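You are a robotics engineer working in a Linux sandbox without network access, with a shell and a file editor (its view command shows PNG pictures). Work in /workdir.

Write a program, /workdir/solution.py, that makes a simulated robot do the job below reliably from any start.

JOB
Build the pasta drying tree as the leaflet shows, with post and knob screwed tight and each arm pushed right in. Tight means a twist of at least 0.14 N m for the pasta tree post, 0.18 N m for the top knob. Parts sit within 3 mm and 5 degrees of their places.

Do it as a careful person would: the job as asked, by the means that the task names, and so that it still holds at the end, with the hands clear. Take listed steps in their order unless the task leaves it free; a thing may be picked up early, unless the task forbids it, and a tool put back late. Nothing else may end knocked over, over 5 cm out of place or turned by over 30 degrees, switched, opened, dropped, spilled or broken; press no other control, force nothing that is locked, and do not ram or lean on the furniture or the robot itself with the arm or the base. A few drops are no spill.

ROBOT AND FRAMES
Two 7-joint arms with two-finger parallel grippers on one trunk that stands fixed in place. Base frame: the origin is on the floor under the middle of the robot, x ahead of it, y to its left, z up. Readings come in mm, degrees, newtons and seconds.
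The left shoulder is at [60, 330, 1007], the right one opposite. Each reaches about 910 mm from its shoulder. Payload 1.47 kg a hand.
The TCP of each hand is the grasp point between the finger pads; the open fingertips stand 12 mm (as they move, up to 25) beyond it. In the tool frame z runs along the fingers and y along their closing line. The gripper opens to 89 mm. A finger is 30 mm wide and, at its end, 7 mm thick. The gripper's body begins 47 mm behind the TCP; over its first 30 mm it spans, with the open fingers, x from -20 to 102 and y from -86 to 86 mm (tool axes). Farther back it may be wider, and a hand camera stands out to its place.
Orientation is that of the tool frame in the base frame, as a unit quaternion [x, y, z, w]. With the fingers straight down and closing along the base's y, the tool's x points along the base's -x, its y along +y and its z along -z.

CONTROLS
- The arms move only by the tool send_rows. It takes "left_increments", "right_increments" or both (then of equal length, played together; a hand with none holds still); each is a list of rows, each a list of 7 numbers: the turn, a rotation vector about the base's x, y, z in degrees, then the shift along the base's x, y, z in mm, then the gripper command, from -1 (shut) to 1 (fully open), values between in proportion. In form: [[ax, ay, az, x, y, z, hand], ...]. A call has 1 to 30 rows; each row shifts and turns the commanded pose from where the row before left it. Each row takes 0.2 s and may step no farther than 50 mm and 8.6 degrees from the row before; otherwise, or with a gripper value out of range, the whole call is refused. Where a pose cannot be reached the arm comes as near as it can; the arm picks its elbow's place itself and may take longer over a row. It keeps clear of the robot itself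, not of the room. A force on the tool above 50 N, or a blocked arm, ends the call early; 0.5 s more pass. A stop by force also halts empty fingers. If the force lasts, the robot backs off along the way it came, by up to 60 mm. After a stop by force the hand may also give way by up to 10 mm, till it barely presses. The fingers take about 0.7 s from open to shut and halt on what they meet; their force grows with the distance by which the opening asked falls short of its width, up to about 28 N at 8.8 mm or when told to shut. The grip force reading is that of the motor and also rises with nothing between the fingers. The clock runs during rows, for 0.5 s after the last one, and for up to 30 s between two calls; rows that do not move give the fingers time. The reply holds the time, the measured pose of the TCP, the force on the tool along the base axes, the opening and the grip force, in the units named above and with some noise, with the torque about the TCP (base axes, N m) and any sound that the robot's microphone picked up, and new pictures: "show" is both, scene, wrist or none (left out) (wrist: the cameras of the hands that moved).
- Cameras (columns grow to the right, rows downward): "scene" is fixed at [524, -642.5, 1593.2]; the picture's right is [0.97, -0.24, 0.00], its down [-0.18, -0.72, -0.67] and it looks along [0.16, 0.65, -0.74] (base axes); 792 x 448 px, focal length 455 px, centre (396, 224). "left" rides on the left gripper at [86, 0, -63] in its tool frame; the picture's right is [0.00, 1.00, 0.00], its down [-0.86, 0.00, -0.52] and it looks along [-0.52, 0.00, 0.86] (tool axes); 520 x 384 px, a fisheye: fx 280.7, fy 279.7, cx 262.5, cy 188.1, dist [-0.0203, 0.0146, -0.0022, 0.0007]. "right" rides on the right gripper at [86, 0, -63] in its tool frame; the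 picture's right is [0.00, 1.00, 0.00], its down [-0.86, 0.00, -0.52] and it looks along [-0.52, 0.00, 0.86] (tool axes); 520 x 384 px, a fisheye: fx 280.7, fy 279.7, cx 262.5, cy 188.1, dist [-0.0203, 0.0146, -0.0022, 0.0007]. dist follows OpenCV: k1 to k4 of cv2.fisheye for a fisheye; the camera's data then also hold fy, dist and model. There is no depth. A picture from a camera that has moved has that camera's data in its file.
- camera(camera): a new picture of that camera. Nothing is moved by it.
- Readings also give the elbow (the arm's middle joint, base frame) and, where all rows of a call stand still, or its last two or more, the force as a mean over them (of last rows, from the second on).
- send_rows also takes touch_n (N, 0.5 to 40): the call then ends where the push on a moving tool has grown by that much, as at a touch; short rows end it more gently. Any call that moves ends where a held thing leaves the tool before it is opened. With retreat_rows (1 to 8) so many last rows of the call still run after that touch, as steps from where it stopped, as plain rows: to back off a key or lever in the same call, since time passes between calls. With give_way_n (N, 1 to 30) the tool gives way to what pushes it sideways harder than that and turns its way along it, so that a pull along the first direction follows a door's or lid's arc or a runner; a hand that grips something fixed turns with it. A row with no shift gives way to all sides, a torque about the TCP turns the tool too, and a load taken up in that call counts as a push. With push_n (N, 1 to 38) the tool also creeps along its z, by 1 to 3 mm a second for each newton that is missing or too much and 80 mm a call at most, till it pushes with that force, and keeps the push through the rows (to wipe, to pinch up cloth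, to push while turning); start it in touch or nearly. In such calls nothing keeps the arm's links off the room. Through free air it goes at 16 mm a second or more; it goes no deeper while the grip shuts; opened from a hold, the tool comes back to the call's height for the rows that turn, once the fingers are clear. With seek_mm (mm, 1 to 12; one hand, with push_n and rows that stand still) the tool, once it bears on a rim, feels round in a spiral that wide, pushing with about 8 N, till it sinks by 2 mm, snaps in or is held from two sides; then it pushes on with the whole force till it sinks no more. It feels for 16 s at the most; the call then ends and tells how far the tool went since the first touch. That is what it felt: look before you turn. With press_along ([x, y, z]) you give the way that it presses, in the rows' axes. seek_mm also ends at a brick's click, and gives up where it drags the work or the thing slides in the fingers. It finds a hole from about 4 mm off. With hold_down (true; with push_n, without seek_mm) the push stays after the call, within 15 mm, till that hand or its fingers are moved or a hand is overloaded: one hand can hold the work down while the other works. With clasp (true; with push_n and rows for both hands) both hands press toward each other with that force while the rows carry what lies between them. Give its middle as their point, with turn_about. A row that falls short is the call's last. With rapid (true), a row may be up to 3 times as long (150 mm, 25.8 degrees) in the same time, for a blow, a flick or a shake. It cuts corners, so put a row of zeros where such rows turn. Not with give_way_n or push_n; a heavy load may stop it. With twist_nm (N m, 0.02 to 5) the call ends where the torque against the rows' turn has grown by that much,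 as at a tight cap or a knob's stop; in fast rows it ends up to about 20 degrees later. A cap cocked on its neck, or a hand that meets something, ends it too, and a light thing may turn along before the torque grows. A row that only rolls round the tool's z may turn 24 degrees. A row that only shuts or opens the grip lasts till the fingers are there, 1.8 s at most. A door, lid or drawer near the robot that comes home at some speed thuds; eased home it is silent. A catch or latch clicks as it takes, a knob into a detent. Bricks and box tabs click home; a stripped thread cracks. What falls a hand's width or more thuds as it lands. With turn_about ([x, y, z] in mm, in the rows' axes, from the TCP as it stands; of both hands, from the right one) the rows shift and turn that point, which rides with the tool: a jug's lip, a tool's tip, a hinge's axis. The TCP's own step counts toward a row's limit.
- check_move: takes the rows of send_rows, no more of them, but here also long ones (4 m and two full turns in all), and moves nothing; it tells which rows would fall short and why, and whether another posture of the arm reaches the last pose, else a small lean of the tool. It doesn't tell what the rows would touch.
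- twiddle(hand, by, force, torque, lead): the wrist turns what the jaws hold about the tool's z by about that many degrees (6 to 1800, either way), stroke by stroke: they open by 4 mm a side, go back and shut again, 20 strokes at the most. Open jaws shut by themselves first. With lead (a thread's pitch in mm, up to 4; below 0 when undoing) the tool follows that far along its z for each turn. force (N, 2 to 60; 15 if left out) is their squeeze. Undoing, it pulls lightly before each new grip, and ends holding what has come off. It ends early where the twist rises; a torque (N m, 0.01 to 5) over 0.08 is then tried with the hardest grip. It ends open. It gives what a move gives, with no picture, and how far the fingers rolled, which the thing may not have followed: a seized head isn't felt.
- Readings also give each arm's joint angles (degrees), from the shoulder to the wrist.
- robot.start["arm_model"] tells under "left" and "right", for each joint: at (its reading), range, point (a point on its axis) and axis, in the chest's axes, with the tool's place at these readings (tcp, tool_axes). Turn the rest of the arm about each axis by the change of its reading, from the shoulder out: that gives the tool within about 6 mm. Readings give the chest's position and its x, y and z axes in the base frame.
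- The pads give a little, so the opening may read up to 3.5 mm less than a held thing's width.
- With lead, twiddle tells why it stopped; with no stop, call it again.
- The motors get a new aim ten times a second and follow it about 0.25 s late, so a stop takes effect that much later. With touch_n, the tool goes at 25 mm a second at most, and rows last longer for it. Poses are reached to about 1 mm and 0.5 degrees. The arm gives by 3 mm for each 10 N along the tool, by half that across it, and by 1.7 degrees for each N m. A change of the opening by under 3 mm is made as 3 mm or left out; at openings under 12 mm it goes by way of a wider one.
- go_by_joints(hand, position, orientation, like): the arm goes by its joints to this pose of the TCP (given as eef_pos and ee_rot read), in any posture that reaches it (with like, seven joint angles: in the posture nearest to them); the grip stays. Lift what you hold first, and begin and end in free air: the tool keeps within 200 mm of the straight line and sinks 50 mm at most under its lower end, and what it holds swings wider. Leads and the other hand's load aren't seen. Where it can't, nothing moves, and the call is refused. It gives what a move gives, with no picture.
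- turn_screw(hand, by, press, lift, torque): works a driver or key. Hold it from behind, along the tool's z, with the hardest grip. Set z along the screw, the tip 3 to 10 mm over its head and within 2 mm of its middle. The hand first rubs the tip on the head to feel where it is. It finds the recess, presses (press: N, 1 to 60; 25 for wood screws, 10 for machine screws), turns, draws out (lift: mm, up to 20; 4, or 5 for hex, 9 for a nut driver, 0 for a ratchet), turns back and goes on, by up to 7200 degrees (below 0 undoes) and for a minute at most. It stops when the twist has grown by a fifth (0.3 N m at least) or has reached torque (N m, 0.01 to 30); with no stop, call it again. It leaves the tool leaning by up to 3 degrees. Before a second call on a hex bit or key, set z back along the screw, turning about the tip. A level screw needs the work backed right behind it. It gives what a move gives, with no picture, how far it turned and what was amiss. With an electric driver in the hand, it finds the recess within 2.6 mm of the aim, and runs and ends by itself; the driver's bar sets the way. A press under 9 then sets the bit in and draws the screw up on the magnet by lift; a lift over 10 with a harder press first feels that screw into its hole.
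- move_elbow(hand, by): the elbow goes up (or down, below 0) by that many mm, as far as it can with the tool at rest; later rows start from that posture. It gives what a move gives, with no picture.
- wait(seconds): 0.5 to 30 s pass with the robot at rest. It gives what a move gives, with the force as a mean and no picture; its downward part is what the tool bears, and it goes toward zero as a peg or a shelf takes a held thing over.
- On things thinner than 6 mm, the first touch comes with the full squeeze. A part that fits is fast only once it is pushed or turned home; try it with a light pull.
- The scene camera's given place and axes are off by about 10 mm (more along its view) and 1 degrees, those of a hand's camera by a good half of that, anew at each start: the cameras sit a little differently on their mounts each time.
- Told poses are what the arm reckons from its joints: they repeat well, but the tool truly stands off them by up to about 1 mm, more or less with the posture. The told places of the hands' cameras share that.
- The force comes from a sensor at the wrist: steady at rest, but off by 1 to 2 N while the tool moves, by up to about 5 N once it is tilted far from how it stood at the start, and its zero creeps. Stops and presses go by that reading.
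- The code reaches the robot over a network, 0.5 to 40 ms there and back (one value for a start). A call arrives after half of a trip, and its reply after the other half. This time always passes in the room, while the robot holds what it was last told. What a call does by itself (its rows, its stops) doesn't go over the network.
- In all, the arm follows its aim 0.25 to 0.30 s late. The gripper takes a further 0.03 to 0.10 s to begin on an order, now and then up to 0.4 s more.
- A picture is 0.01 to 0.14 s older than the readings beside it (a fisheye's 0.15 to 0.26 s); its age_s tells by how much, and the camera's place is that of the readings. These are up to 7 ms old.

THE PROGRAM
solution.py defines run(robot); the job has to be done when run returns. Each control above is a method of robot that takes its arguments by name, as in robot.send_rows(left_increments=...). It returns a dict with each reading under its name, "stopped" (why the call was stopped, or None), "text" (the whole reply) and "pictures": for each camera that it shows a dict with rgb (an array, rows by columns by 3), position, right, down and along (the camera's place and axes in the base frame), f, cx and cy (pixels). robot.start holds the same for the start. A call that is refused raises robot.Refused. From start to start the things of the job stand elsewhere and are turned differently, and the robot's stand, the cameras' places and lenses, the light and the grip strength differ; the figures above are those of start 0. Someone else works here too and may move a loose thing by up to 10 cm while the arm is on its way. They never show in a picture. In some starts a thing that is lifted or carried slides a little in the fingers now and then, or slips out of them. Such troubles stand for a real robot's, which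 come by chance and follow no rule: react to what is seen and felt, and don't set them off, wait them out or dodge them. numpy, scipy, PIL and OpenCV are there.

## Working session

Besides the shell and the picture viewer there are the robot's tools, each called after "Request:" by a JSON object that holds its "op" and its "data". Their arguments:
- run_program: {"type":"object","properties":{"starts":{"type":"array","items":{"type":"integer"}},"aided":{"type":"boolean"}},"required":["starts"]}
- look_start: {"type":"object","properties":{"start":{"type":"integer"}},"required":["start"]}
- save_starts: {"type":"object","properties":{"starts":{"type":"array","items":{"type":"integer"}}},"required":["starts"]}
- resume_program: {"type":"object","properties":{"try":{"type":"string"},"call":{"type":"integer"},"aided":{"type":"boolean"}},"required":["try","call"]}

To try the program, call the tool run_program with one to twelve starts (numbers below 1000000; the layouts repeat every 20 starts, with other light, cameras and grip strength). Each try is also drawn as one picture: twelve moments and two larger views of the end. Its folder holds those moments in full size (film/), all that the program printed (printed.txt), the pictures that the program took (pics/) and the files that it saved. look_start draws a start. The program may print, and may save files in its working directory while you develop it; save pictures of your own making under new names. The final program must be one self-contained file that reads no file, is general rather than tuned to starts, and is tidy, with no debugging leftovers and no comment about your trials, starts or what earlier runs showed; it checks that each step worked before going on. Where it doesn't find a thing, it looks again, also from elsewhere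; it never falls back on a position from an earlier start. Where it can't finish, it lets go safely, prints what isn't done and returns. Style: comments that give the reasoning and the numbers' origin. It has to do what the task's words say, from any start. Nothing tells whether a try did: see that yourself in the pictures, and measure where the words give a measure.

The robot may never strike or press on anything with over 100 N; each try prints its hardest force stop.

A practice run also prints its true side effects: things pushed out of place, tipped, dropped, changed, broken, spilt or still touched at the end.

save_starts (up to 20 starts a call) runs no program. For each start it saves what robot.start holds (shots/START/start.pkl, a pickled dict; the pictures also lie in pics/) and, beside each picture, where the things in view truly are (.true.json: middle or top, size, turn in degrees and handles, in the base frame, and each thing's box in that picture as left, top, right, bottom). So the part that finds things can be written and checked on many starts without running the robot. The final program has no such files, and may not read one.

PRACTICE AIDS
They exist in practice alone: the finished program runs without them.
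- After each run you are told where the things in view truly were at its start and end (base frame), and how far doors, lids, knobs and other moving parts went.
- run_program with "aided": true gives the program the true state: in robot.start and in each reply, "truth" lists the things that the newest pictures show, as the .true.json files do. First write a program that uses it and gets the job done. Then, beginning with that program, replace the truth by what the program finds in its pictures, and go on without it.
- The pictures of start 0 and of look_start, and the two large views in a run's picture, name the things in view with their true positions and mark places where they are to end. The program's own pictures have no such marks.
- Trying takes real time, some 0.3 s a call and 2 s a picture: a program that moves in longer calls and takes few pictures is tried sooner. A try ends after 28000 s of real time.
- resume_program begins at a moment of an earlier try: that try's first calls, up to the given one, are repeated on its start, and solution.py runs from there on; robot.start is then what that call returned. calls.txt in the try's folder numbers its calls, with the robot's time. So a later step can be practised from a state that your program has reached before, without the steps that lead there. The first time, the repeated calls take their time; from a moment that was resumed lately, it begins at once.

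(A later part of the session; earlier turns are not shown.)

View /workdir/runs/023_start2/film.png

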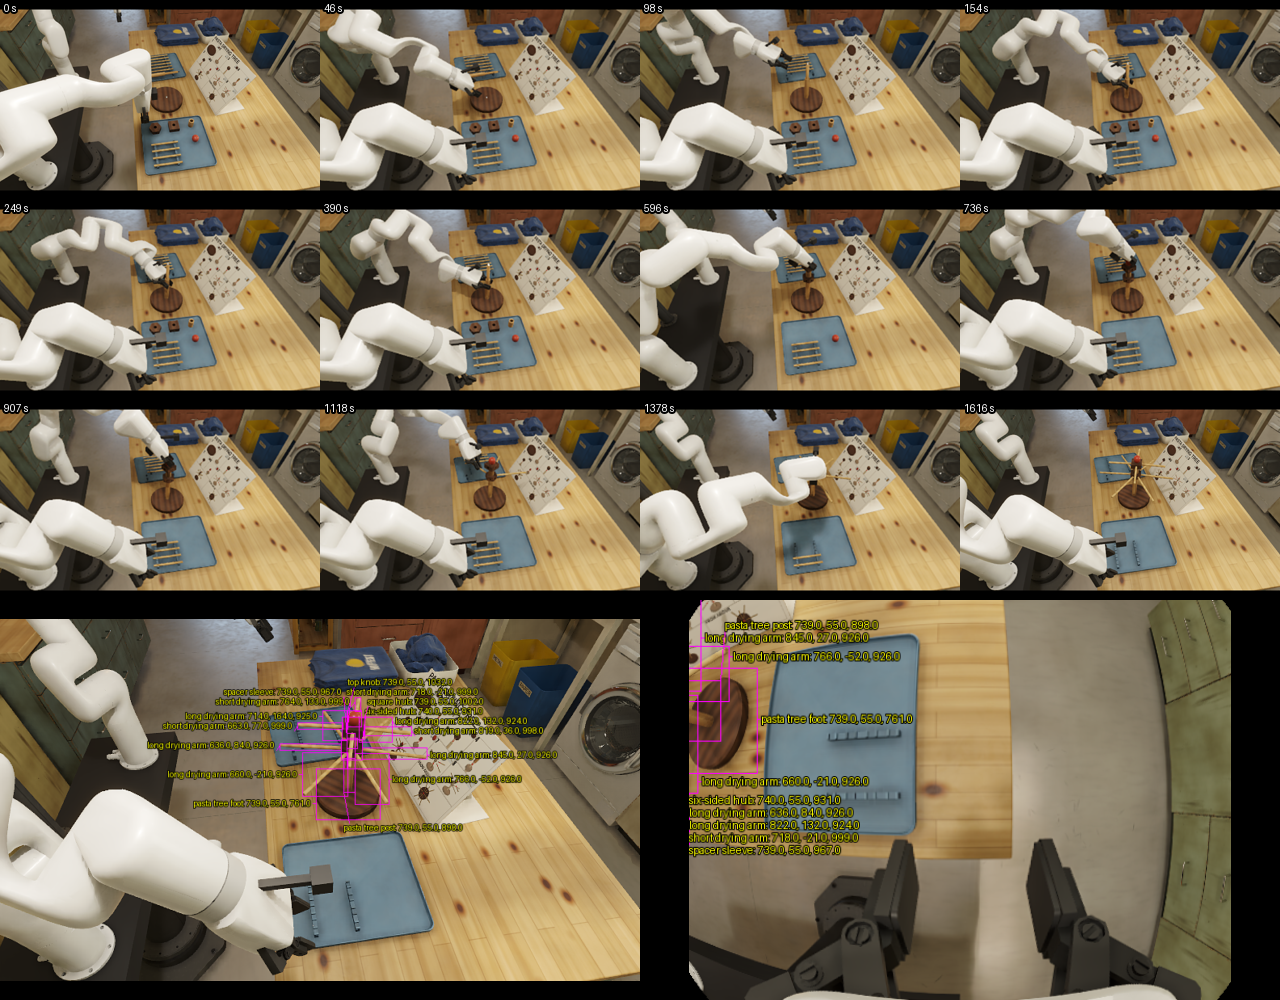

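```bash
cd /workdir; grep -E "STEP|SETBACK|ARM|NEAR|FAR" runs/023_start2/log.txt | cut -c1-140 | tail -50; grep -E "TRUE" runs/023_start2/log.txt | tail -24 | sed -E 's/(spac|post|top |squa) [^;]*; ?//g' | cut -c1-260; ls v | head -40
```

```text
== STEP get_ready call 0 t 0.00
== STEP set_post call 43 t 53.00
== STEP screw post 4 0.20 call 79 t 99.60
== STEP thread six-sided hub call 329 t 460.90
== STEP thread spacer call 366 t 512.30
== STEP thread square hub call 401 t 558.30
== STEP thread knob call 436 t 602.30
== STEP screw knob 6 0.25 call 468 t 641.90
== STEP add_arm left six-sided hub long arm call 698 t 964.60
   ARM tip 10.77 true 11.25
== STEP add_arm left six-sided hub long arm call 730 t 1005.80
   ARM tip 10.44 true 11.02
== STEP add_arm left six-sided hub long arm call 775 t 1062.10
   ARM tip 10.36 true 11.40
== STEP add_arm left six-sided hub long arm call 822 t 1124.60
   ARM tip 11.62 true 12.42
== STEP add_arm left six-sided hub long arm call 855 t 1171.40
   ARM tip 11.59 true 11.83
== STEP add_arm left six-sided hub long arm call 894 t 1223.60
   ARM tip 11.63 true 11.07
== STEP add_arm right square hub short arm call 929 t 1267.80
   ARM tip 10.91 true 11.09
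== STEP add_arm right square hub short arm call 965 t 1311.70
SETBACK a short arm didn't go in
== STEP add_arm right square hub short arm call 1052 t 1420.50
   ARM tip None true 11.09
   ARM tip 13.56 true 12.86
SETBACK a short arm isn't seen to be right in
== STEP add_arm right square hub short arm call 1098 t 1482.20
   ARM tip 13.86 true 12.86
   ARM tip 13.73 true 12.58
== STEP add_arm right square hub short arm call 1111 t 1498.00
   ARM tip 12.73 true 11.62
== STEP add_arm right square hub short arm call 1144 t 1542.40
   ARM tip 11.16 true 11.35
   TRUE foot [694  33 761] y-90 t0; six- [694  34 931] y-60 t0; L r137.1 z930 y-1; 
   TRUE foot [699  37 761] y-142 t0; six- [699  37 931] y-114 t0; L r106.3 z927 y-55; 
   TRUE foot [699  37 761] y-142 t0; six- [699  37 931] y-114 t0; L r136.7 z930 y6; L r106.3 z927 y-55; 
   TRUE foot [705  40 761] y158 t0; six- [705  40 931] y-174 t0; L r106.0 z928 y-54; L r109.1 z927 y-117; 
   TRUE foot [705  40 761] y158 t0; six- [705  40 931] y-174 t0; L r136.7 z932 y5; L r106.0 z928 y-54; L r109.1 z927 y-117; 
   TRUE foot [712  44 761] y99 t0; six- [712  44 931] y127 t0; L r106.4 z927 y-54; L r108.7 z927 y-116; L r110.2 z926 y-177; 
   TRUE foot [712  44 761] y99 t0; six- [712  44 931] y127 t0; L r137.1 z930 y7; L r106.4 z927 y-54; L r108.7 z927 y-116; L r110.2 z926 y-177; 
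   TRUE foot [718  45 761] y40 t0; six- [718  45 931] y67 t0; L r107.4 z927 y-54; L r106.9 z927 y-116; L r111.3 z926 y-176; L r111.5 z925 y124; 
   TRUE foot [718  45 761] y40 t0; six- [718  45 931] y67 t0; L r136.7 z931 y6; L r107.4 z927 y-54; L r106.9 z927 y-116; L r111.3 z926 y-176; L r111.5 z925 y124; 
   TRUE foot [726  49 761] y-18 t0; six- [726  49 931] y9 t0; L r106.8 z927 y-51; L r109.3 z927 y-114; L r106.7 z927 y-174; L r110.8 z926 y126; L r112.3 z925 y64; 
   TRUE foot [726  49 761] y-18 t0; six- [726  49 931] y9 t0; L r136.1 z931 y7; L r106.8 z927 y-51; L r109.3 z927 y-114; L r106.7 z927 y-174; L r110.8 z926 y126; L r112.3 z925 y64; 
   TRUE foot [726  49 761] y-18 t0; six- [726  49 931] y9 t0; L r106.1 z928 y8; L r106.8 z927 y-51; L r109.3 z927 y-114; L r106.7 z927 y-174; L r110.8 z926 y126; L r112.3 z925 y65; 
   TRUE foot [726  49 761] y-18 t0; six- [726  49 931] y9 t0; L r106.1 z928 y8; L r106.8 z927 y-51; L r109.3 z927 y-114; L r106.7 z927 y-174; L r110.8 z926 y126; L r112.3 z925 y65; S r108.9 z1001 y7; 
   TRUE foot [730  54 761] y-40 t0; six- [730  54 931] y-13 t0; L r107.0 z927 y-14; L r107.0 z927 y-75; L r108.9 z927 y-136; L r105.8 z927 y164; L r111.1 z926 y103; L r112.5 z925 y43; S r78.6 z999 y-15; 
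   TRUE foot [730  54 761] y-40 t0; six- [730  54 931] y-13 t0; L r107.0 z927 y-14; L r107.0 z927 y-75; L r108.9 z927 y-136; L r105.8 z927 y164; L r111.1 z926 y103; L r112.5 z925 y43; S r78.6 z999 y-15; S r108.4 z1002 y75; 
   TRUE foot [730  54 761] y-40 t0; six- [730  54 931] y-13 t0; L r107.0 z927 y-14; L r107.0 z927 y-75; L r108.9 z927 y-136; L r106.7 z927 y164; L r111.1 z926 y103; L r112.5 z925 y43; S r78.6 z999 y-15; 
   TRUE foot [730  54 761] y-40 t0; six- [730  54 931] y-13 t0; L r107.0 z927 y-14; L r107.0 z927 y-75; L r108.9 z927 y-136; L r106.7 z927 y164; L r111.1 z926 y103; L r112.5 z925 y43; S r78.6 z999 y-15; S r110.6 z1002 y75; 
   TRUE foot [735  54 761] y-130 t0; six- [735  55 931] y-104 t0; L r108.2 z927 y-107; L r108.4 z927 y-167; L r109.6 z926 y133; L r106.3 z927 y74; L r111.8 z925 y12; L r112.5 z924 y-48; S r80.7 z999 y-108; S r80.4 z999 y-16; 
   TRUE foot [735  54 761] y-130 t0; six- [735  55 931] y-104 t0; L r108.2 z927 y-107; L r108.4 z927 y-167; L r109.6 z926 y133; L r106.3 z927 y74; L r111.8 z925 y12; L r112.5 z924 y-48; S r80.7 z999 y-108; S r80.4 z999 y-16; 
   TRUE foot [735  54 761] y-130 t0; six- [735  55 931] y-104 t0; L r109.2 z927 y-107; L r108.4 z927 y-167; L r109.6 z926 y133; L r106.3 z927 y74; L r111.8 z925 y12; L r112.5 z924 y-48; S r80.7 z999 y-108; S r80.1 z999 y-16; 
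   TRUE foot [735  54 761] y-130 t0; six- [735  55 931] y-104 t0; L r109.2 z927 y-107; L r108.4 z927 y-167; L r109.6 z926 y133; L r106.3 z927 y74; L r111.8 z925 y12; L r112.5 z924 y-48; S r80.7 z999 y-108; S r80.1 z999 y-16; S r108.7 z1001 y74; 
   TRUE foot [739  55 761] y140 t0; six- [740  55 931] y166 t0; L r109.6 z926 y165; L r110.4 z926 y103; L r110.3 z926 y43; L r107.0 z926 y-16; L r111.8 z925 y-77; L r113.2 z924 y-138; S r82.2 z998 y167; S r81.9 z999 y-109; S r79.1 z999 y-17; 
   TRUE foot [739  55 761] y140 t0; six- [740  55 931] y166 t0; L r109.6 z926 y165; L r110.4 z926 y103; L r110.3 z926 y43; L r107.0 z926 y-16; L r111.8 z925 y-77; L r113.2 z924 y-138; S r82.2 z998 y167; S r81.9 z999 y-109; S r79.1 z999 y-17; S r108.7 z1002 y74
   TRUE foot [739  55 761] y140 t0; six- [740  55 931] y166 t0; L r109.6 z926 y165; L r110.4 z926 y103; L r109.6 z926 y43; L r107.0 z926 y-16; L r111.8 z925 y-77; L r113.2 z924 y-138; S r82.2 z998 y167; S r81.9 z999 y-109; S r79.1 z999 y-17; S r78.8 z999 y74; 
a.png
b.png
knob.png
long.png
m0.png
m1.png
m2.png
m3.png
post.png
spacer.png
```

```bash
cd /workdir; ls runs | head -30; ls runs/001*/ runs/001*/pics runs/002*/pics | head -50; ls *.png *.md 2>/dev/null; for f in dev/e1[2-6].py; do echo "## $f"; grep -nE "push_n|touch_n|hold_down" $f | cut -c1-200; done
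```

```text
002_start0
003_start0
004_start0
005_start0
006_start0
007_start0
008_start0
009_start0
010_start0
011_start0
012_start0
013_start0
014_start0
015_start0
016_start1
016_start2
016_start3
016_start4
016_start5
016_start6
017_start10
017_start11
017_start12
017_start13
017_start14
017_start15
017_start16
017_start17
017_start18
017_start7
runs/002_start0/pics:
000_left.json
000_left.png
000_right.json
000_right.png
000_scene.json
000_scene.png
003_right.json
003_right.png
005_right.json
005_right.png
008_right.json
008_right.png
010_right.json
010_right.png
012_right.json
012_right.png
015_right.json
015_right.png
017_right.json
017_right.png
020_right.json
020_right.png
021_scene.json
021_scene.png
023_right.json
023_right.png
025_right.json
025_right.png
027_right.json
027_right.png
031_left.json
031_left.png
033_left.json
033_left.png
035_left.json
035_left.png
038_left.json
038_left.png
040_left.json
040_left.png
## dev/e12.py
## dev/e13.py
12:    b.move(L,c+u*(28+95-5)+V(0,0,944),step=3); b.by(L,-u*20,step=1,touch_n=2.5); b.rods(L)
15:    b.move(Rt,c-w*90+V(0,0,975),lean(18,80)); b.move(Rt,c-w*5+V(0,0,968),step=10,touch_n=5); b.hand(Rt,-1); b.snap(Rt,'q1')
17:    b.by(L,-u*30,step=2,touch_n=3); b.rods(L)
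## dev/e14.py
13:    b.move(L,c+u*(28+95-5)+V(0,0,944),step=3); b.by(L,-u*20,step=1,touch_n=4); b.rods(L); b.by(L,-u*4); b.still(L);b.rods(L); b.by(L,u*8); b.still(L); b.rods(L); b.by(L,-u*6); b.still(L)
22:    b.move(L,c+u*(28+95-5)+V(0,0,944),step=3); b.by(L,-u*20,step=1,touch_n=3); b.rods(L)
31:    b.move(Rt,c+u*(27+68-5)+V(0,0,1015),step=3); b.by(Rt,-u*20,step=1,touch_n=3); b.rods(Rt,'square')
## dev/e15.py
36:        r=b.move(h,p,step=12,touch_n=8) if False else b.move(h,p,step=14)
## dev/e16.py
38:        r=b.move(h,p,step=14,touch_n=5); b.still(h); snap(h,tag+'_d'); y=near(n,x['centre'])
47:        b.move(h,p+V(0,0,60),lean(az,tilt)); b.move(h,p+V(0,0,15),step=14); b.move(h,p+V(0,0,1),step=14,touch_n=5); b.hand(h,G(w)); b.by(h,V(0,0,70))ls: cannot access 'runs/001*/': No such file or directory
ls: cannot access 'runs/001*/pics': No such file or directory
```

```bash
cd /workdir; cat dev/e13.py | cut -c1-260; ls runs/012_start0 runs/013_start0 | head -40; for r in 012 013; do tail -40 runs/${r}_start0/printed.txt | cut -c1-220; done
```

```text
def run(robot):
    b=Bot(robot); L,Rt='left','right'; b.grip[Rt]=G(60); b.grip[L]=-1
    c=V(696,75.6,0); A=('knob','hub','post','foot')
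    b.by(L,V(-30,30,60)); b.sync(L); b.move(L,[560,300,1000])
    b.move(Rt,[560,26,1100],lean(20,50),grip=G(50))
    b.joints(L,[640,351,900],lean(-1,40),[0,0,0,110,0,70,0])
    b.move(L,[674,351.2,830],lean(-1,40),grip=G(24))
    b.move(L,[674,351.2,773],step=12); b.hand(L,-1)
    b.by(L,V(0,0,60),step=15)
    az=108; u=rot(UP,az)@V(1,0,0); w=rot(UP,18)@V(1,0,0)
    b.move(L,[660,300,944]); b.move(L,c+u*(28+95+15)+V(0,0,944),lean(az-180,40))
    b.move(L,c+u*(28+95-5)+V(0,0,944),step=3); b.by(L,-u*20,step=1,touch_n=2.5); b.rods(L)
    b.hand(L,G(24)); b.by(L,V(0,0,50)); b.rods(L); b.snap(L,'q0')
    b.upd(robot.wait(seconds=5)); b.rods(L)
    b.move(Rt,c-w*90+V(0,0,975),lean(18,80)); b.move(Rt,c-w*5+V(0,0,968),step=10,touch_n=5); b.hand(Rt,-1); b.snap(Rt,'q1')
    b.move(L,c+u*235+V(0,0,1000),lean(az-180,0),grip=-1); b.move(L,c+u*235+V(0,0,940),step=15)
    b.by(L,-u*30,step=2,touch_n=3); b.rods(L)
    k=0
    for d in (8,8,5,5,4,4,3,3,3):
        r=b.both(-u*d,u*d,n=3); b.rods(L); k+=d
        if np.linalg.norm(r['left_ft_force'][:2])>41 or r['stopped']: break
    b.snap('scene','s0')
    b.both(u*(k+5),-u*(k),n=8); b.rods(L)
    b.move(L,c+u*235+V(0,0,1000),grip=G(24)); b.move(L,c+u*150+V(0,0,1000),lean(az-180,40)); b.move(L,c+u*150+V(0,0,943),step=10); b.hand(L,-1)
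    for i in range(4):
        r=b.both(u*2.5,-u*0); b.rods(L)
runs/012_start0:
calls.txt
film
film.png
log.txt
pics
printed.txt
q0.pkl
q0.png
q1.pkl
q1.png
q2.pkl
q2.png
q3.pkl
q3.png
solution.py
tmp.pkl
tmp.png

runs/013_start0:
calls.txt
film
film.png
log.txt
pics
printed.txt
q0.pkl
q0.png
s0.pkl
s0.png
solution.py
tmp.pkl
tmp.png
```

```bash
cd /workdir; python - <<'E'
import cv2,glob,numpy as np
fs=sorted(glob.glob('runs/002_start0/pics/*t.png'))[2:18]
ims=[cv2.putText(cv2.resize(cv2.imread(f),None,fx=.6,fy=.6),f[-14:-4],(4,16),0,.5,(0,255,255)) for f in fs]
while len(ims)%4: ims.append(ims[0]*0)
cv2.imwrite('v/a.png',np.vstack([np.hstack(ims[i:i+4]) for i in range(0,len(ims),4)]))
E
```

```text
(no output)
```

View /workdir/v/a.png

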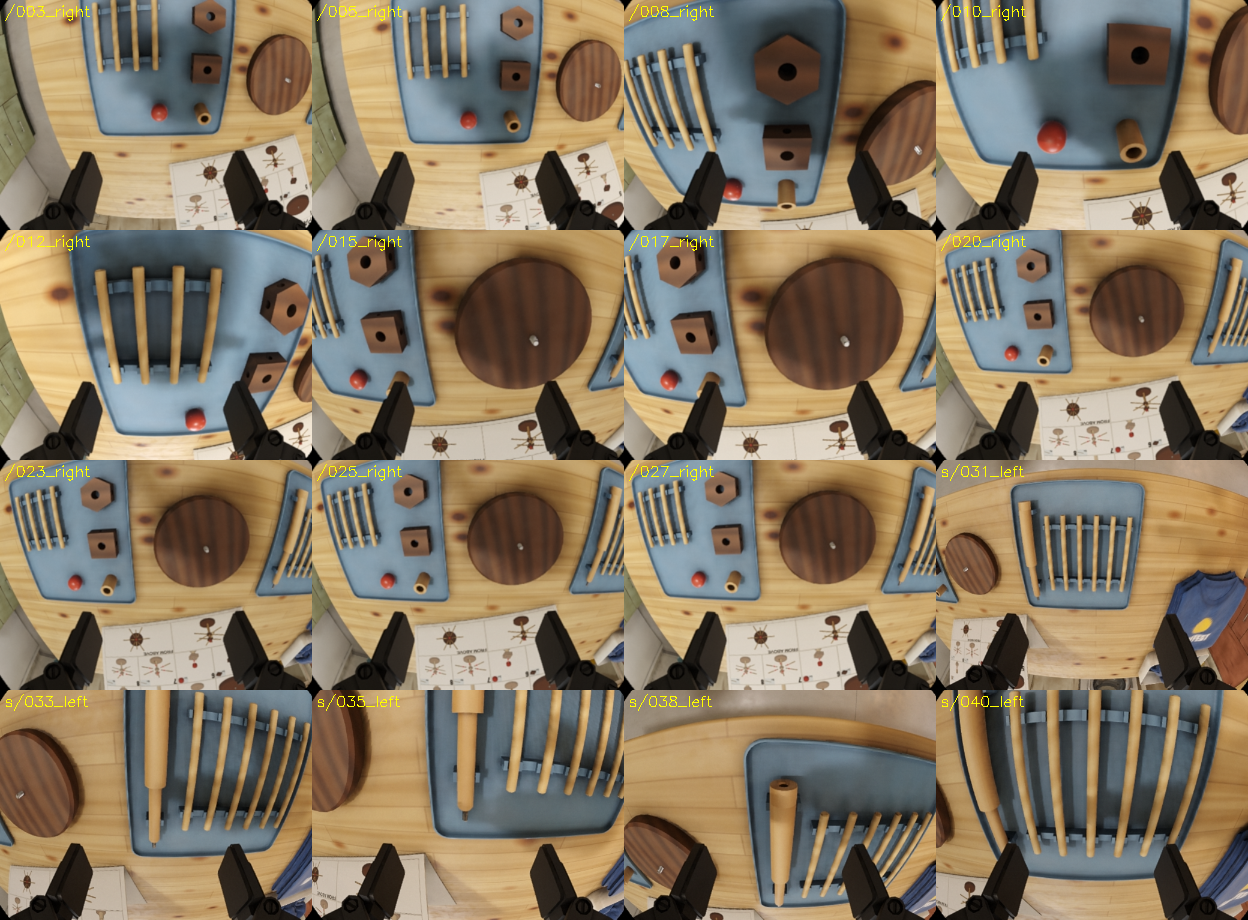

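```bash
cd /workdir; tail -62 runs/013_start0/log.txt | cut -c1-200; ls runs/003_start0/pics runs/003_start0 | head -60
```

```text
   ROD hub [698.  75. 931.] (-72.0, 0) [([665.0, 176.0, 931.0], 'r', 106.3, -72.0, [924.0, 937.0])]
 l at [660.2 198.6 943.2] e [-1.5 17.4 -0.8] a [0.9 0.1 0.8] F [-9.8, 18.6, 0.9] T [0.23, 0.1, -0.42] gap 9.9 27.7 J [20, 22, -21, 101, 55, 57, -102] t 602.9
 r at [ 700.6   76.7 1018.3] e [ 10.8 -17.9   0.3] a [-0.8 -0.4 -0.8] F [6.3, -18.8, 1.8] T [-0.28, 0.0, 0.3] gap 54.1 27.6 J [39, 30, -8, 86, -20, 20, 31] t 602.9
   ROD hub [700.  75. 932.] (-72.0, 1) [([668.0, 176.0, 930.0], 'r', 105.9, -72.0, [923.0, 937.0])]
 l at [661.8 194.4 942.6] e [-1.1 17.  -1.4] a [1.  0.2 0.8] F [-8.8, 18.0, 0.6] T [0.27, 0.08, -0.28] gap 9.9 27.4 J [20, 22, -21, 101, 55, 56, -101] t 604.5
 r at [ 700.1   79.4 1019.2] e [ 11.5 -19.    1.2] a [-1.3 -0.6 -1. ] F [6.7, -19.2, 2.5] T [-0.57, -0.02, 0.24] gap 54.1 27.9 J [40, 31, -8, 85, -21, 21, 32] t 604.5
   ROD hub [700.  77. 932.] (-72.0, 1) [([667.0, 177.0, 930.0], 'r', 105.3, -72.0, [921.0, 938.0])]
 l at [663.4 189.4 942.5] e [-0.8 15.8 -1.5] a [1.  0.2 0.9] F [-7.6, 16.2, -0.6] T [0.34, 0.13, -0.24] gap 9.6 27.6 J [20, 22, -21, 100, 55, 56, -101] t 606.0
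 r at [ 699.1   83.5 1020.6] e [ 11.8 -18.7   2.6] a [-1.6 -0.7 -1. ] F [6.6, -18.7, 4.0] T [-0.8, -0.12, 0.15] gap 54.1 27.9 J [41, 31, -9, 84, -21, 22, 32] t 606.0
   ROD hub [699.  80. 934.] (-72.0, 2) [([666.0, 180.0, 929.0], 'r', 105.3, -72.0, [919.0, 939.0])]
 l at [664.3 189.6 942.3] e [-1.1 19.8 -1.7] a [1.  0.4 0.6] F [-10.3, 20.6, 0.7] T [0.36, 0.12, -0.26] gap 9.6 28.1 J [20, 23, -21, 100, 55, 57, -100] t 607.5
 r at [ 699.4   84.2 1020.8] e [ 13.3 -21.8   2.8] a [-1.9 -0.7 -1.4] F [8.1, -22.4, 5.0] T [-0.83, -0.04, 0.18] gap 54.1 28.1 J [41, 31, -9, 84, -21, 22, 33] t 607.5
   ROD hub [700.  80. 934.] (-72.0, 3) [([667.0, 181.0, 929.0], 'r', 106.3, -72.0, [919.0, 939.0])]
 l at [666.  181.4 942.5] e [-0.3 14.5 -1.5] a [0.9 0.3 0.7] F [-5.8, 14.5, 0.2] T [0.29, 0.09, -0.08] gap 9.6 28.0 J [21, 23, -20, 100, 56, 56, -100] t 609.1
 r at [ 696.9   90.4 1023.3] e [ 11.7 -18.5   5.3] a [-1.9 -1.  -1.2] F [6.4, -18.5, 6.5] T [-0.96, -0.18, 0.07] gap 54.5 27.8 J [42, 32, -9, 83, -22, 23, 33] t 609.1
   ROD hub [698.  85. 936.] (-72.0, 4) [([665.0, 185.0, 928.0], 'r', 105.3, -71.0, [915.0, 941.0])]
 l at [666.8 181.9 942.6] e [-0.5 17.9 -1.4] a [0.9 0.3 0.7] F [-7.9, 18.7, 1.0] T [0.23, 0.11, -0.19] gap 9.9 27.9 J [20, 23, -20, 99, 56, 56, -100] t 610.6
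 r at [ 697.7   90.7 1023.3] e [ 13.4 -21.    5.3] a [-2.  -1.  -1.3] F [7.0, -21.7, 6.1] T [-0.97, -0.18, 0.16] gap 54.5 27.6 J [42, 32, -9, 83, -22, 23, 33] t 610.6
   ROD hub [699.  85. 936.] (-72.0, 4) [([665.0, 185.0, 928.0], 'r', 105.6, -72.0, [915.0, 941.0])]
 l at [667.8 181.2 942.7] e [-0.4 20.  -1.3] a [1.  0.4 0.9] F [-10.0, 20.8, 1.2] T [0.29, 0.18, -0.26] gap 9.6 27.7 J [21, 23, -20, 99, 55, 56, -100] t 612.1
 r at [ 698.4   91.2 1023.5] e [ 15.1 -23.4   5.5] a [-2.1 -1.2 -1.5] F [8.6, -23.2, 7.2] T [-1.01, -0.2, 0.13] gap 54.5 28.0 J [42, 32, -10, 82, -22, 23, 34] t 612.1
   ROD hub [699.  85. 936.] (-72.0, 4) [([666.0, 186.0, 928.0], 'r', 106.3, -72.0, [914.0, 941.0])]
 l at [655.5 196.9 944. ] e [-0.9 -0.4 -0. ] a [-0.  -0.1 -0.1] F [0.3, -1.5, 0.0] T [0.14, 0.01, 0.03] gap 9.9 27.8 J [19, 21, -20, 102, 56, 57, -103] t 614.7
 r at [ 696.    81.9 1018. ] e [0.9 3.4 0. ] a [ 0.8  0.1 -0.1] F [3.3, 2.2, 0.5] T [0.27, 0.16, -0.07] gap 54.5 27.8 J [38, 30, -6, 87, -19, 19, 30] t 614.7
   ROD hub [696.  81. 931.] (-71.0, 1) [([654.0, 201.0, 931.0], 'r', 127.1, -72.0, [923.0, 938.0])]
 l at [655.2 198.9 944.1] e [-0.5 -0.8  0.1] a [-0.  -0.1 -0.1] F [0.4, -1.3, -0.3] T [0.08, 0.03, 0.01] gap 9.9 27.0 J [19, 21, -20, 102, 56, 57, -103] t 615.8
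 r at [ 696.    81.2 1018. ] e [0.6 3.7 0. ] a [0.9 0.  0.1] F [3.1, 2.8, 0.7] T [0.32, 0.15, -0.1] gap 54.5 27.8 J [38, 30, -6, 87, -19, 19, 30] t 615.8
   ROD hub [696.  81. 931.] (-71.0, 1) [([654.0, 203.0, 930.0], 'r', 129.0, -72.0, [923.0, 938.0])]
 l at [653.8 201.5 944.3] e [-1.1 -0.6  0.3] a [-0.  -0.1 -0.1] F [0.2, -1.5, 0.0] T [0.13, 0.0, 0.03] gap 9.9 28.1 J [18, 21, -20, 102, 56, 57, -103] t 616.9
 r at [ 695.9   80.8 1018.1] e [0.2 4.2 0.1] a [1.  0.  0.1] F [2.7, 3.3, 0.7] T [0.34, 0.14, -0.1] gap 54.5 27.5 J [38, 30, -6, 87, -19, 19, 30] t 616.9
   ROD hub [696.  81. 931.] (-71.0, 1) [([652.0, 206.0, 930.0], 'r', 132.5, -72.0, [923.0, 938.0])]
 l at [653.4 203.7 943.8] e [-0.7 -0.8 -0.2] a [-0.  -0.1 -0.1] F [0.2, -1.6, 0.0] T [0.15, 0.02, 0.03] gap 9.9 27.5 J [18, 20, -20, 103, 56, 58, -103] t 618.1
 r at [ 695.8   80.4 1018.3] e [-0.2  4.8  0.3] a [ 1.  -0.1  0.1] F [2.8, 3.5, 0.6] T [0.38, 0.14, -0.09] gap 54.1 27.7 J [38, 30, -6, 87, -19, 19, 30] t 618.1
   ROD hub [696.  81. 932.] (-71.0, 1) [([652.0, 208.0, 930.0], 'r', 134.4, -72.0, [922.0, 938.0])]
 l at [656.3 195.9 944.1] e [-0.3 -1.   0.1] a [-0.  -0.1 -0.1] F [0.3, -1.2, 0.1] T [0.11, 0.02, 0.03] gap 9.9 27.9 J [19, 21, -20, 102, 56, 57, -103] t 619.4
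 l at [656.2 195.8 944.1] e [-0.4 -1.1  0.1] a [ 0.1  0.  -0.1] F [0.3, -1.2, -0.1] T [0.09, 0.02, 0.03] gap 9.9 27.9 J [19, 21, -20, 102, 56, 57, -103] t 620.3
   ROD hub [696.  80. 932.] (-71.0, 1) [([655.0, 200.0, 931.0], 'r', 126.8, -72.0, [923.0, 938.0])]
grip l at [656.3 195.9 944. ] e [-0.3 -1.  -0. ] a [ 0.1  0.  -0.1] F [0.5, -1.1, 0.0] T [0.08, 0.04, 0.01] gap 23.8 0.1 J [19, 21, -20, 102, 56, 57, -103] t 621.3 heard: thud
 l at [655.4 196.1 994. ] e [-1.2 -0.8 -0. ] a [ 0.2 -0.  -0.1] F [0.4, -1.3, -0.2] T [0.09, 0.02, 0.01] gap 23.8 0.0 J [19, 18, -20, 99, 52, 61, -97] t 622.2
   ROD hub [696.  80. 932.] (-71.0, 1) []
grip r at [ 696.1   79.9 1017.9] e [ 0.1  4.3 -0.1] a [1.  0.1 0.1] F [0.4, -0.1, 0.2] T [0.01, 0.07, 0.01] gap 66.3 0.0 J [38, 30, -6, 87, -19, 19, 30] t 623.5
 r at [ 697.3   76.4 1068. ] e [1.3 0.8 0. ] a [ 0.3 -0.1  0.2] F [0.3, -0.3, 0.0] T [0.05, 0.04, 0.02] gap 66.3 0.0 J [37, 27, -4, 82, -17, 26, 26] t 624.4
   ROD hub [697.  81. 931.] (-71.0, 0) []
   ROD hub [697.  81. 931.] (-71.0, 0) []
 l at [ 596.3  315.3 1054.2] e [-0.3 -1.6  0.2] a [-0.  -0.1 -0.1] F [0.0, -1.4, 0.3] T [0.13, -0.01, 0.05] gap 23.8 0.1 J [10, 6, -26, 103, 45, 74, -101] t 632.3
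 r at [ 695.7   76.3 1090. ] e [-0.3  0.7  0. ] a [ 0.  -0.1 -0.1] F [-0.1, 0.2, 0.4] T [-0.06, 0.01, -0.02] gap 46.5 0.1 J [19, 43, 19, 46, 0, 65, -29] t 634.2
 r at [ 696.1   75.5 1047.4] e [ 0.1 -0.1  0.4] a [ 0.  -0.1 -0.1] F [0.1, 0.1, 0.4] T [-0.04, 0.04, -0.02] gap 46.5 0.1 J [17, 41, 20, 57, 1, 56, -30] t 635.3
grip r at [ 695.    76.4 1046. ] e [-1.   0.8 -1. ] a [-0.1  0.1 -0. ] F [-2.0, 0.7, 0.1] T [0.0, 0.01, 0.03] gap 33.7 27.9 J [17, 41, 20, 58, 1, 56, -30] t 636.5
   YAW foot [697, 81, 761] -176 t0; six-s [698, 81, 931] -71 t0; squar [698, 81, 1002] -70 t0; post [697, 81, 898] -124 t0; top k [698, 81, 1032] -143 t0;
swing r at [ 695.6   75.8 1045.8] e [-0.4  0.2 -1.2] a [-0.1  0.1  0.4] F [0.4, 0.7, 0.3] T [-0.01, 0.02, 0.36] gap 34.0 28.1 J [24, 36, 11, 65, -3, 49, -7] t 638.0
   YAW foot [700, 79, 761] 180 t0; six-s [700, 79, 931] -75 t0; squar [700, 79, 1002] -75 t0; post [700, 79, 898] -128 t0; top k [700, 79, 1032] -162 t0;
   ROD hub [700.  79. 931.] (-75.0, 0) []
swing r at [ 696.    75.7 1045.7] e [-0.   0.1 -1.3] a [ 0.1 -0.   0.5] F [-0.2, 0.9, 0.1] T [-0.02, 0.14, 0.17] gap 34.0 28.0 J [32, 36, 2, 64, -10, 50, 18] t 640.3
   YAW foot [701, 78, 761] 171 t0; six-s [701, 77, 931] -84 t0; squar [702, 77, 1002] -83 t0; post [701, 78, 898] -137 t0; top k [701, 78, 1032] -173 t0;
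   ROD hub [701.  77. 931.] (-84.0, 0) []
swing r at [ 697.2   74.5 1046.8] e [ 1.2 -1.1 -0.2] a [-0.1  0.1 -0.3] F [2.4, 0.0, 0.3] T [0.04, 0.02, -0.03] gap 32.3 28.0 J [40, 42, -6, 53, -15, 61, 41] t 641.8
   YAW foot [708, 75, 762] 163 t0; six-s [707, 74, 932] -92 t0; squar [707, 74, 1003] -91 t1; post [707, 74, 899] -145 t0; top k [706, 74, 1033] 179 t1;
   ROD hub [707.  74. 932.] (-92.0, 0) []
grip r at [ 695.9   75.1 1046.2] e [-0.1 -0.5 -0.8] a [-0.2  0.1 -0.3] F [0.3, 0.2, 0.1] T [-0.02, 0.04, -0.04] gap 45.5 0.0 J [40, 42, -6, 53, -15, 60, 41] t 643.6
 r at [ 695.4   75.5 1096.5] e [-0.6 -0.1 -0.5] a [-0.1  0.2 -0.3] F [0.6, 0.0, -0.1] T [0.0, 0.07, -0.03] gap 45.5 0.1 J [39, 48, -5, 35, -13, 73, 38] t 644.5
   YAW foot [708, 75, 761] 163 t0; six-s [708, 74, 931] -92 t0; squar [709, 74, 1002] -91 t0; post [708, 75, 898] -145 t0; top k [708, 75, 1032] 179 t0;
   ROD hub [708.  74. 931.] (-92.0, 0) []
runs/003_start0:
calls.txt
film
film.png
l0.pkl
l0.png
l1.pkl
l1.png
l2.pkl
l2.png
l3.pkl
l3.png
l4.pkl
l4.png
l5.pkl
l5.png
l6.pkl
l6.png
l7.pkl
l7.png
l8.pkl
l8.png
pics
printed.txt
s0.pkl
s0.png
solution.py

runs/003_start0/pics:
000_left.json
000_left.png
000_right.json
000_right.png
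000_scene.json
000_scene.png
007_right.json
007_right.png
008_scene.json
008_scene.png
010_right.json
010_right.png
012_right.json
012_right.png
014_right.json
014_right.png
017_right.json
017_right.png
019_right.json
019_right.png
021_right.json
021_right.png
023_right.json
023_right.png
025_right.json
025_right.png
```

```bash
cd /workdir; python - <<'E'
import cv2,glob,numpy as np
fs=['runs/003_start0/pics/%s_right.png'%n for n in ('012','014','017','019','021','023')]
ims=[cv2.resize(cv2.imread(f),None,fx=1.25,fy=1.25,interpolation=cv2.INTER_CUBIC) for f in fs]
cv2.imwrite('v/a.png',np.vstack([np.hstack(ims[i:i+3]) for i in range(0,len(ims),3)]))
E
```

```text
(no output)
```

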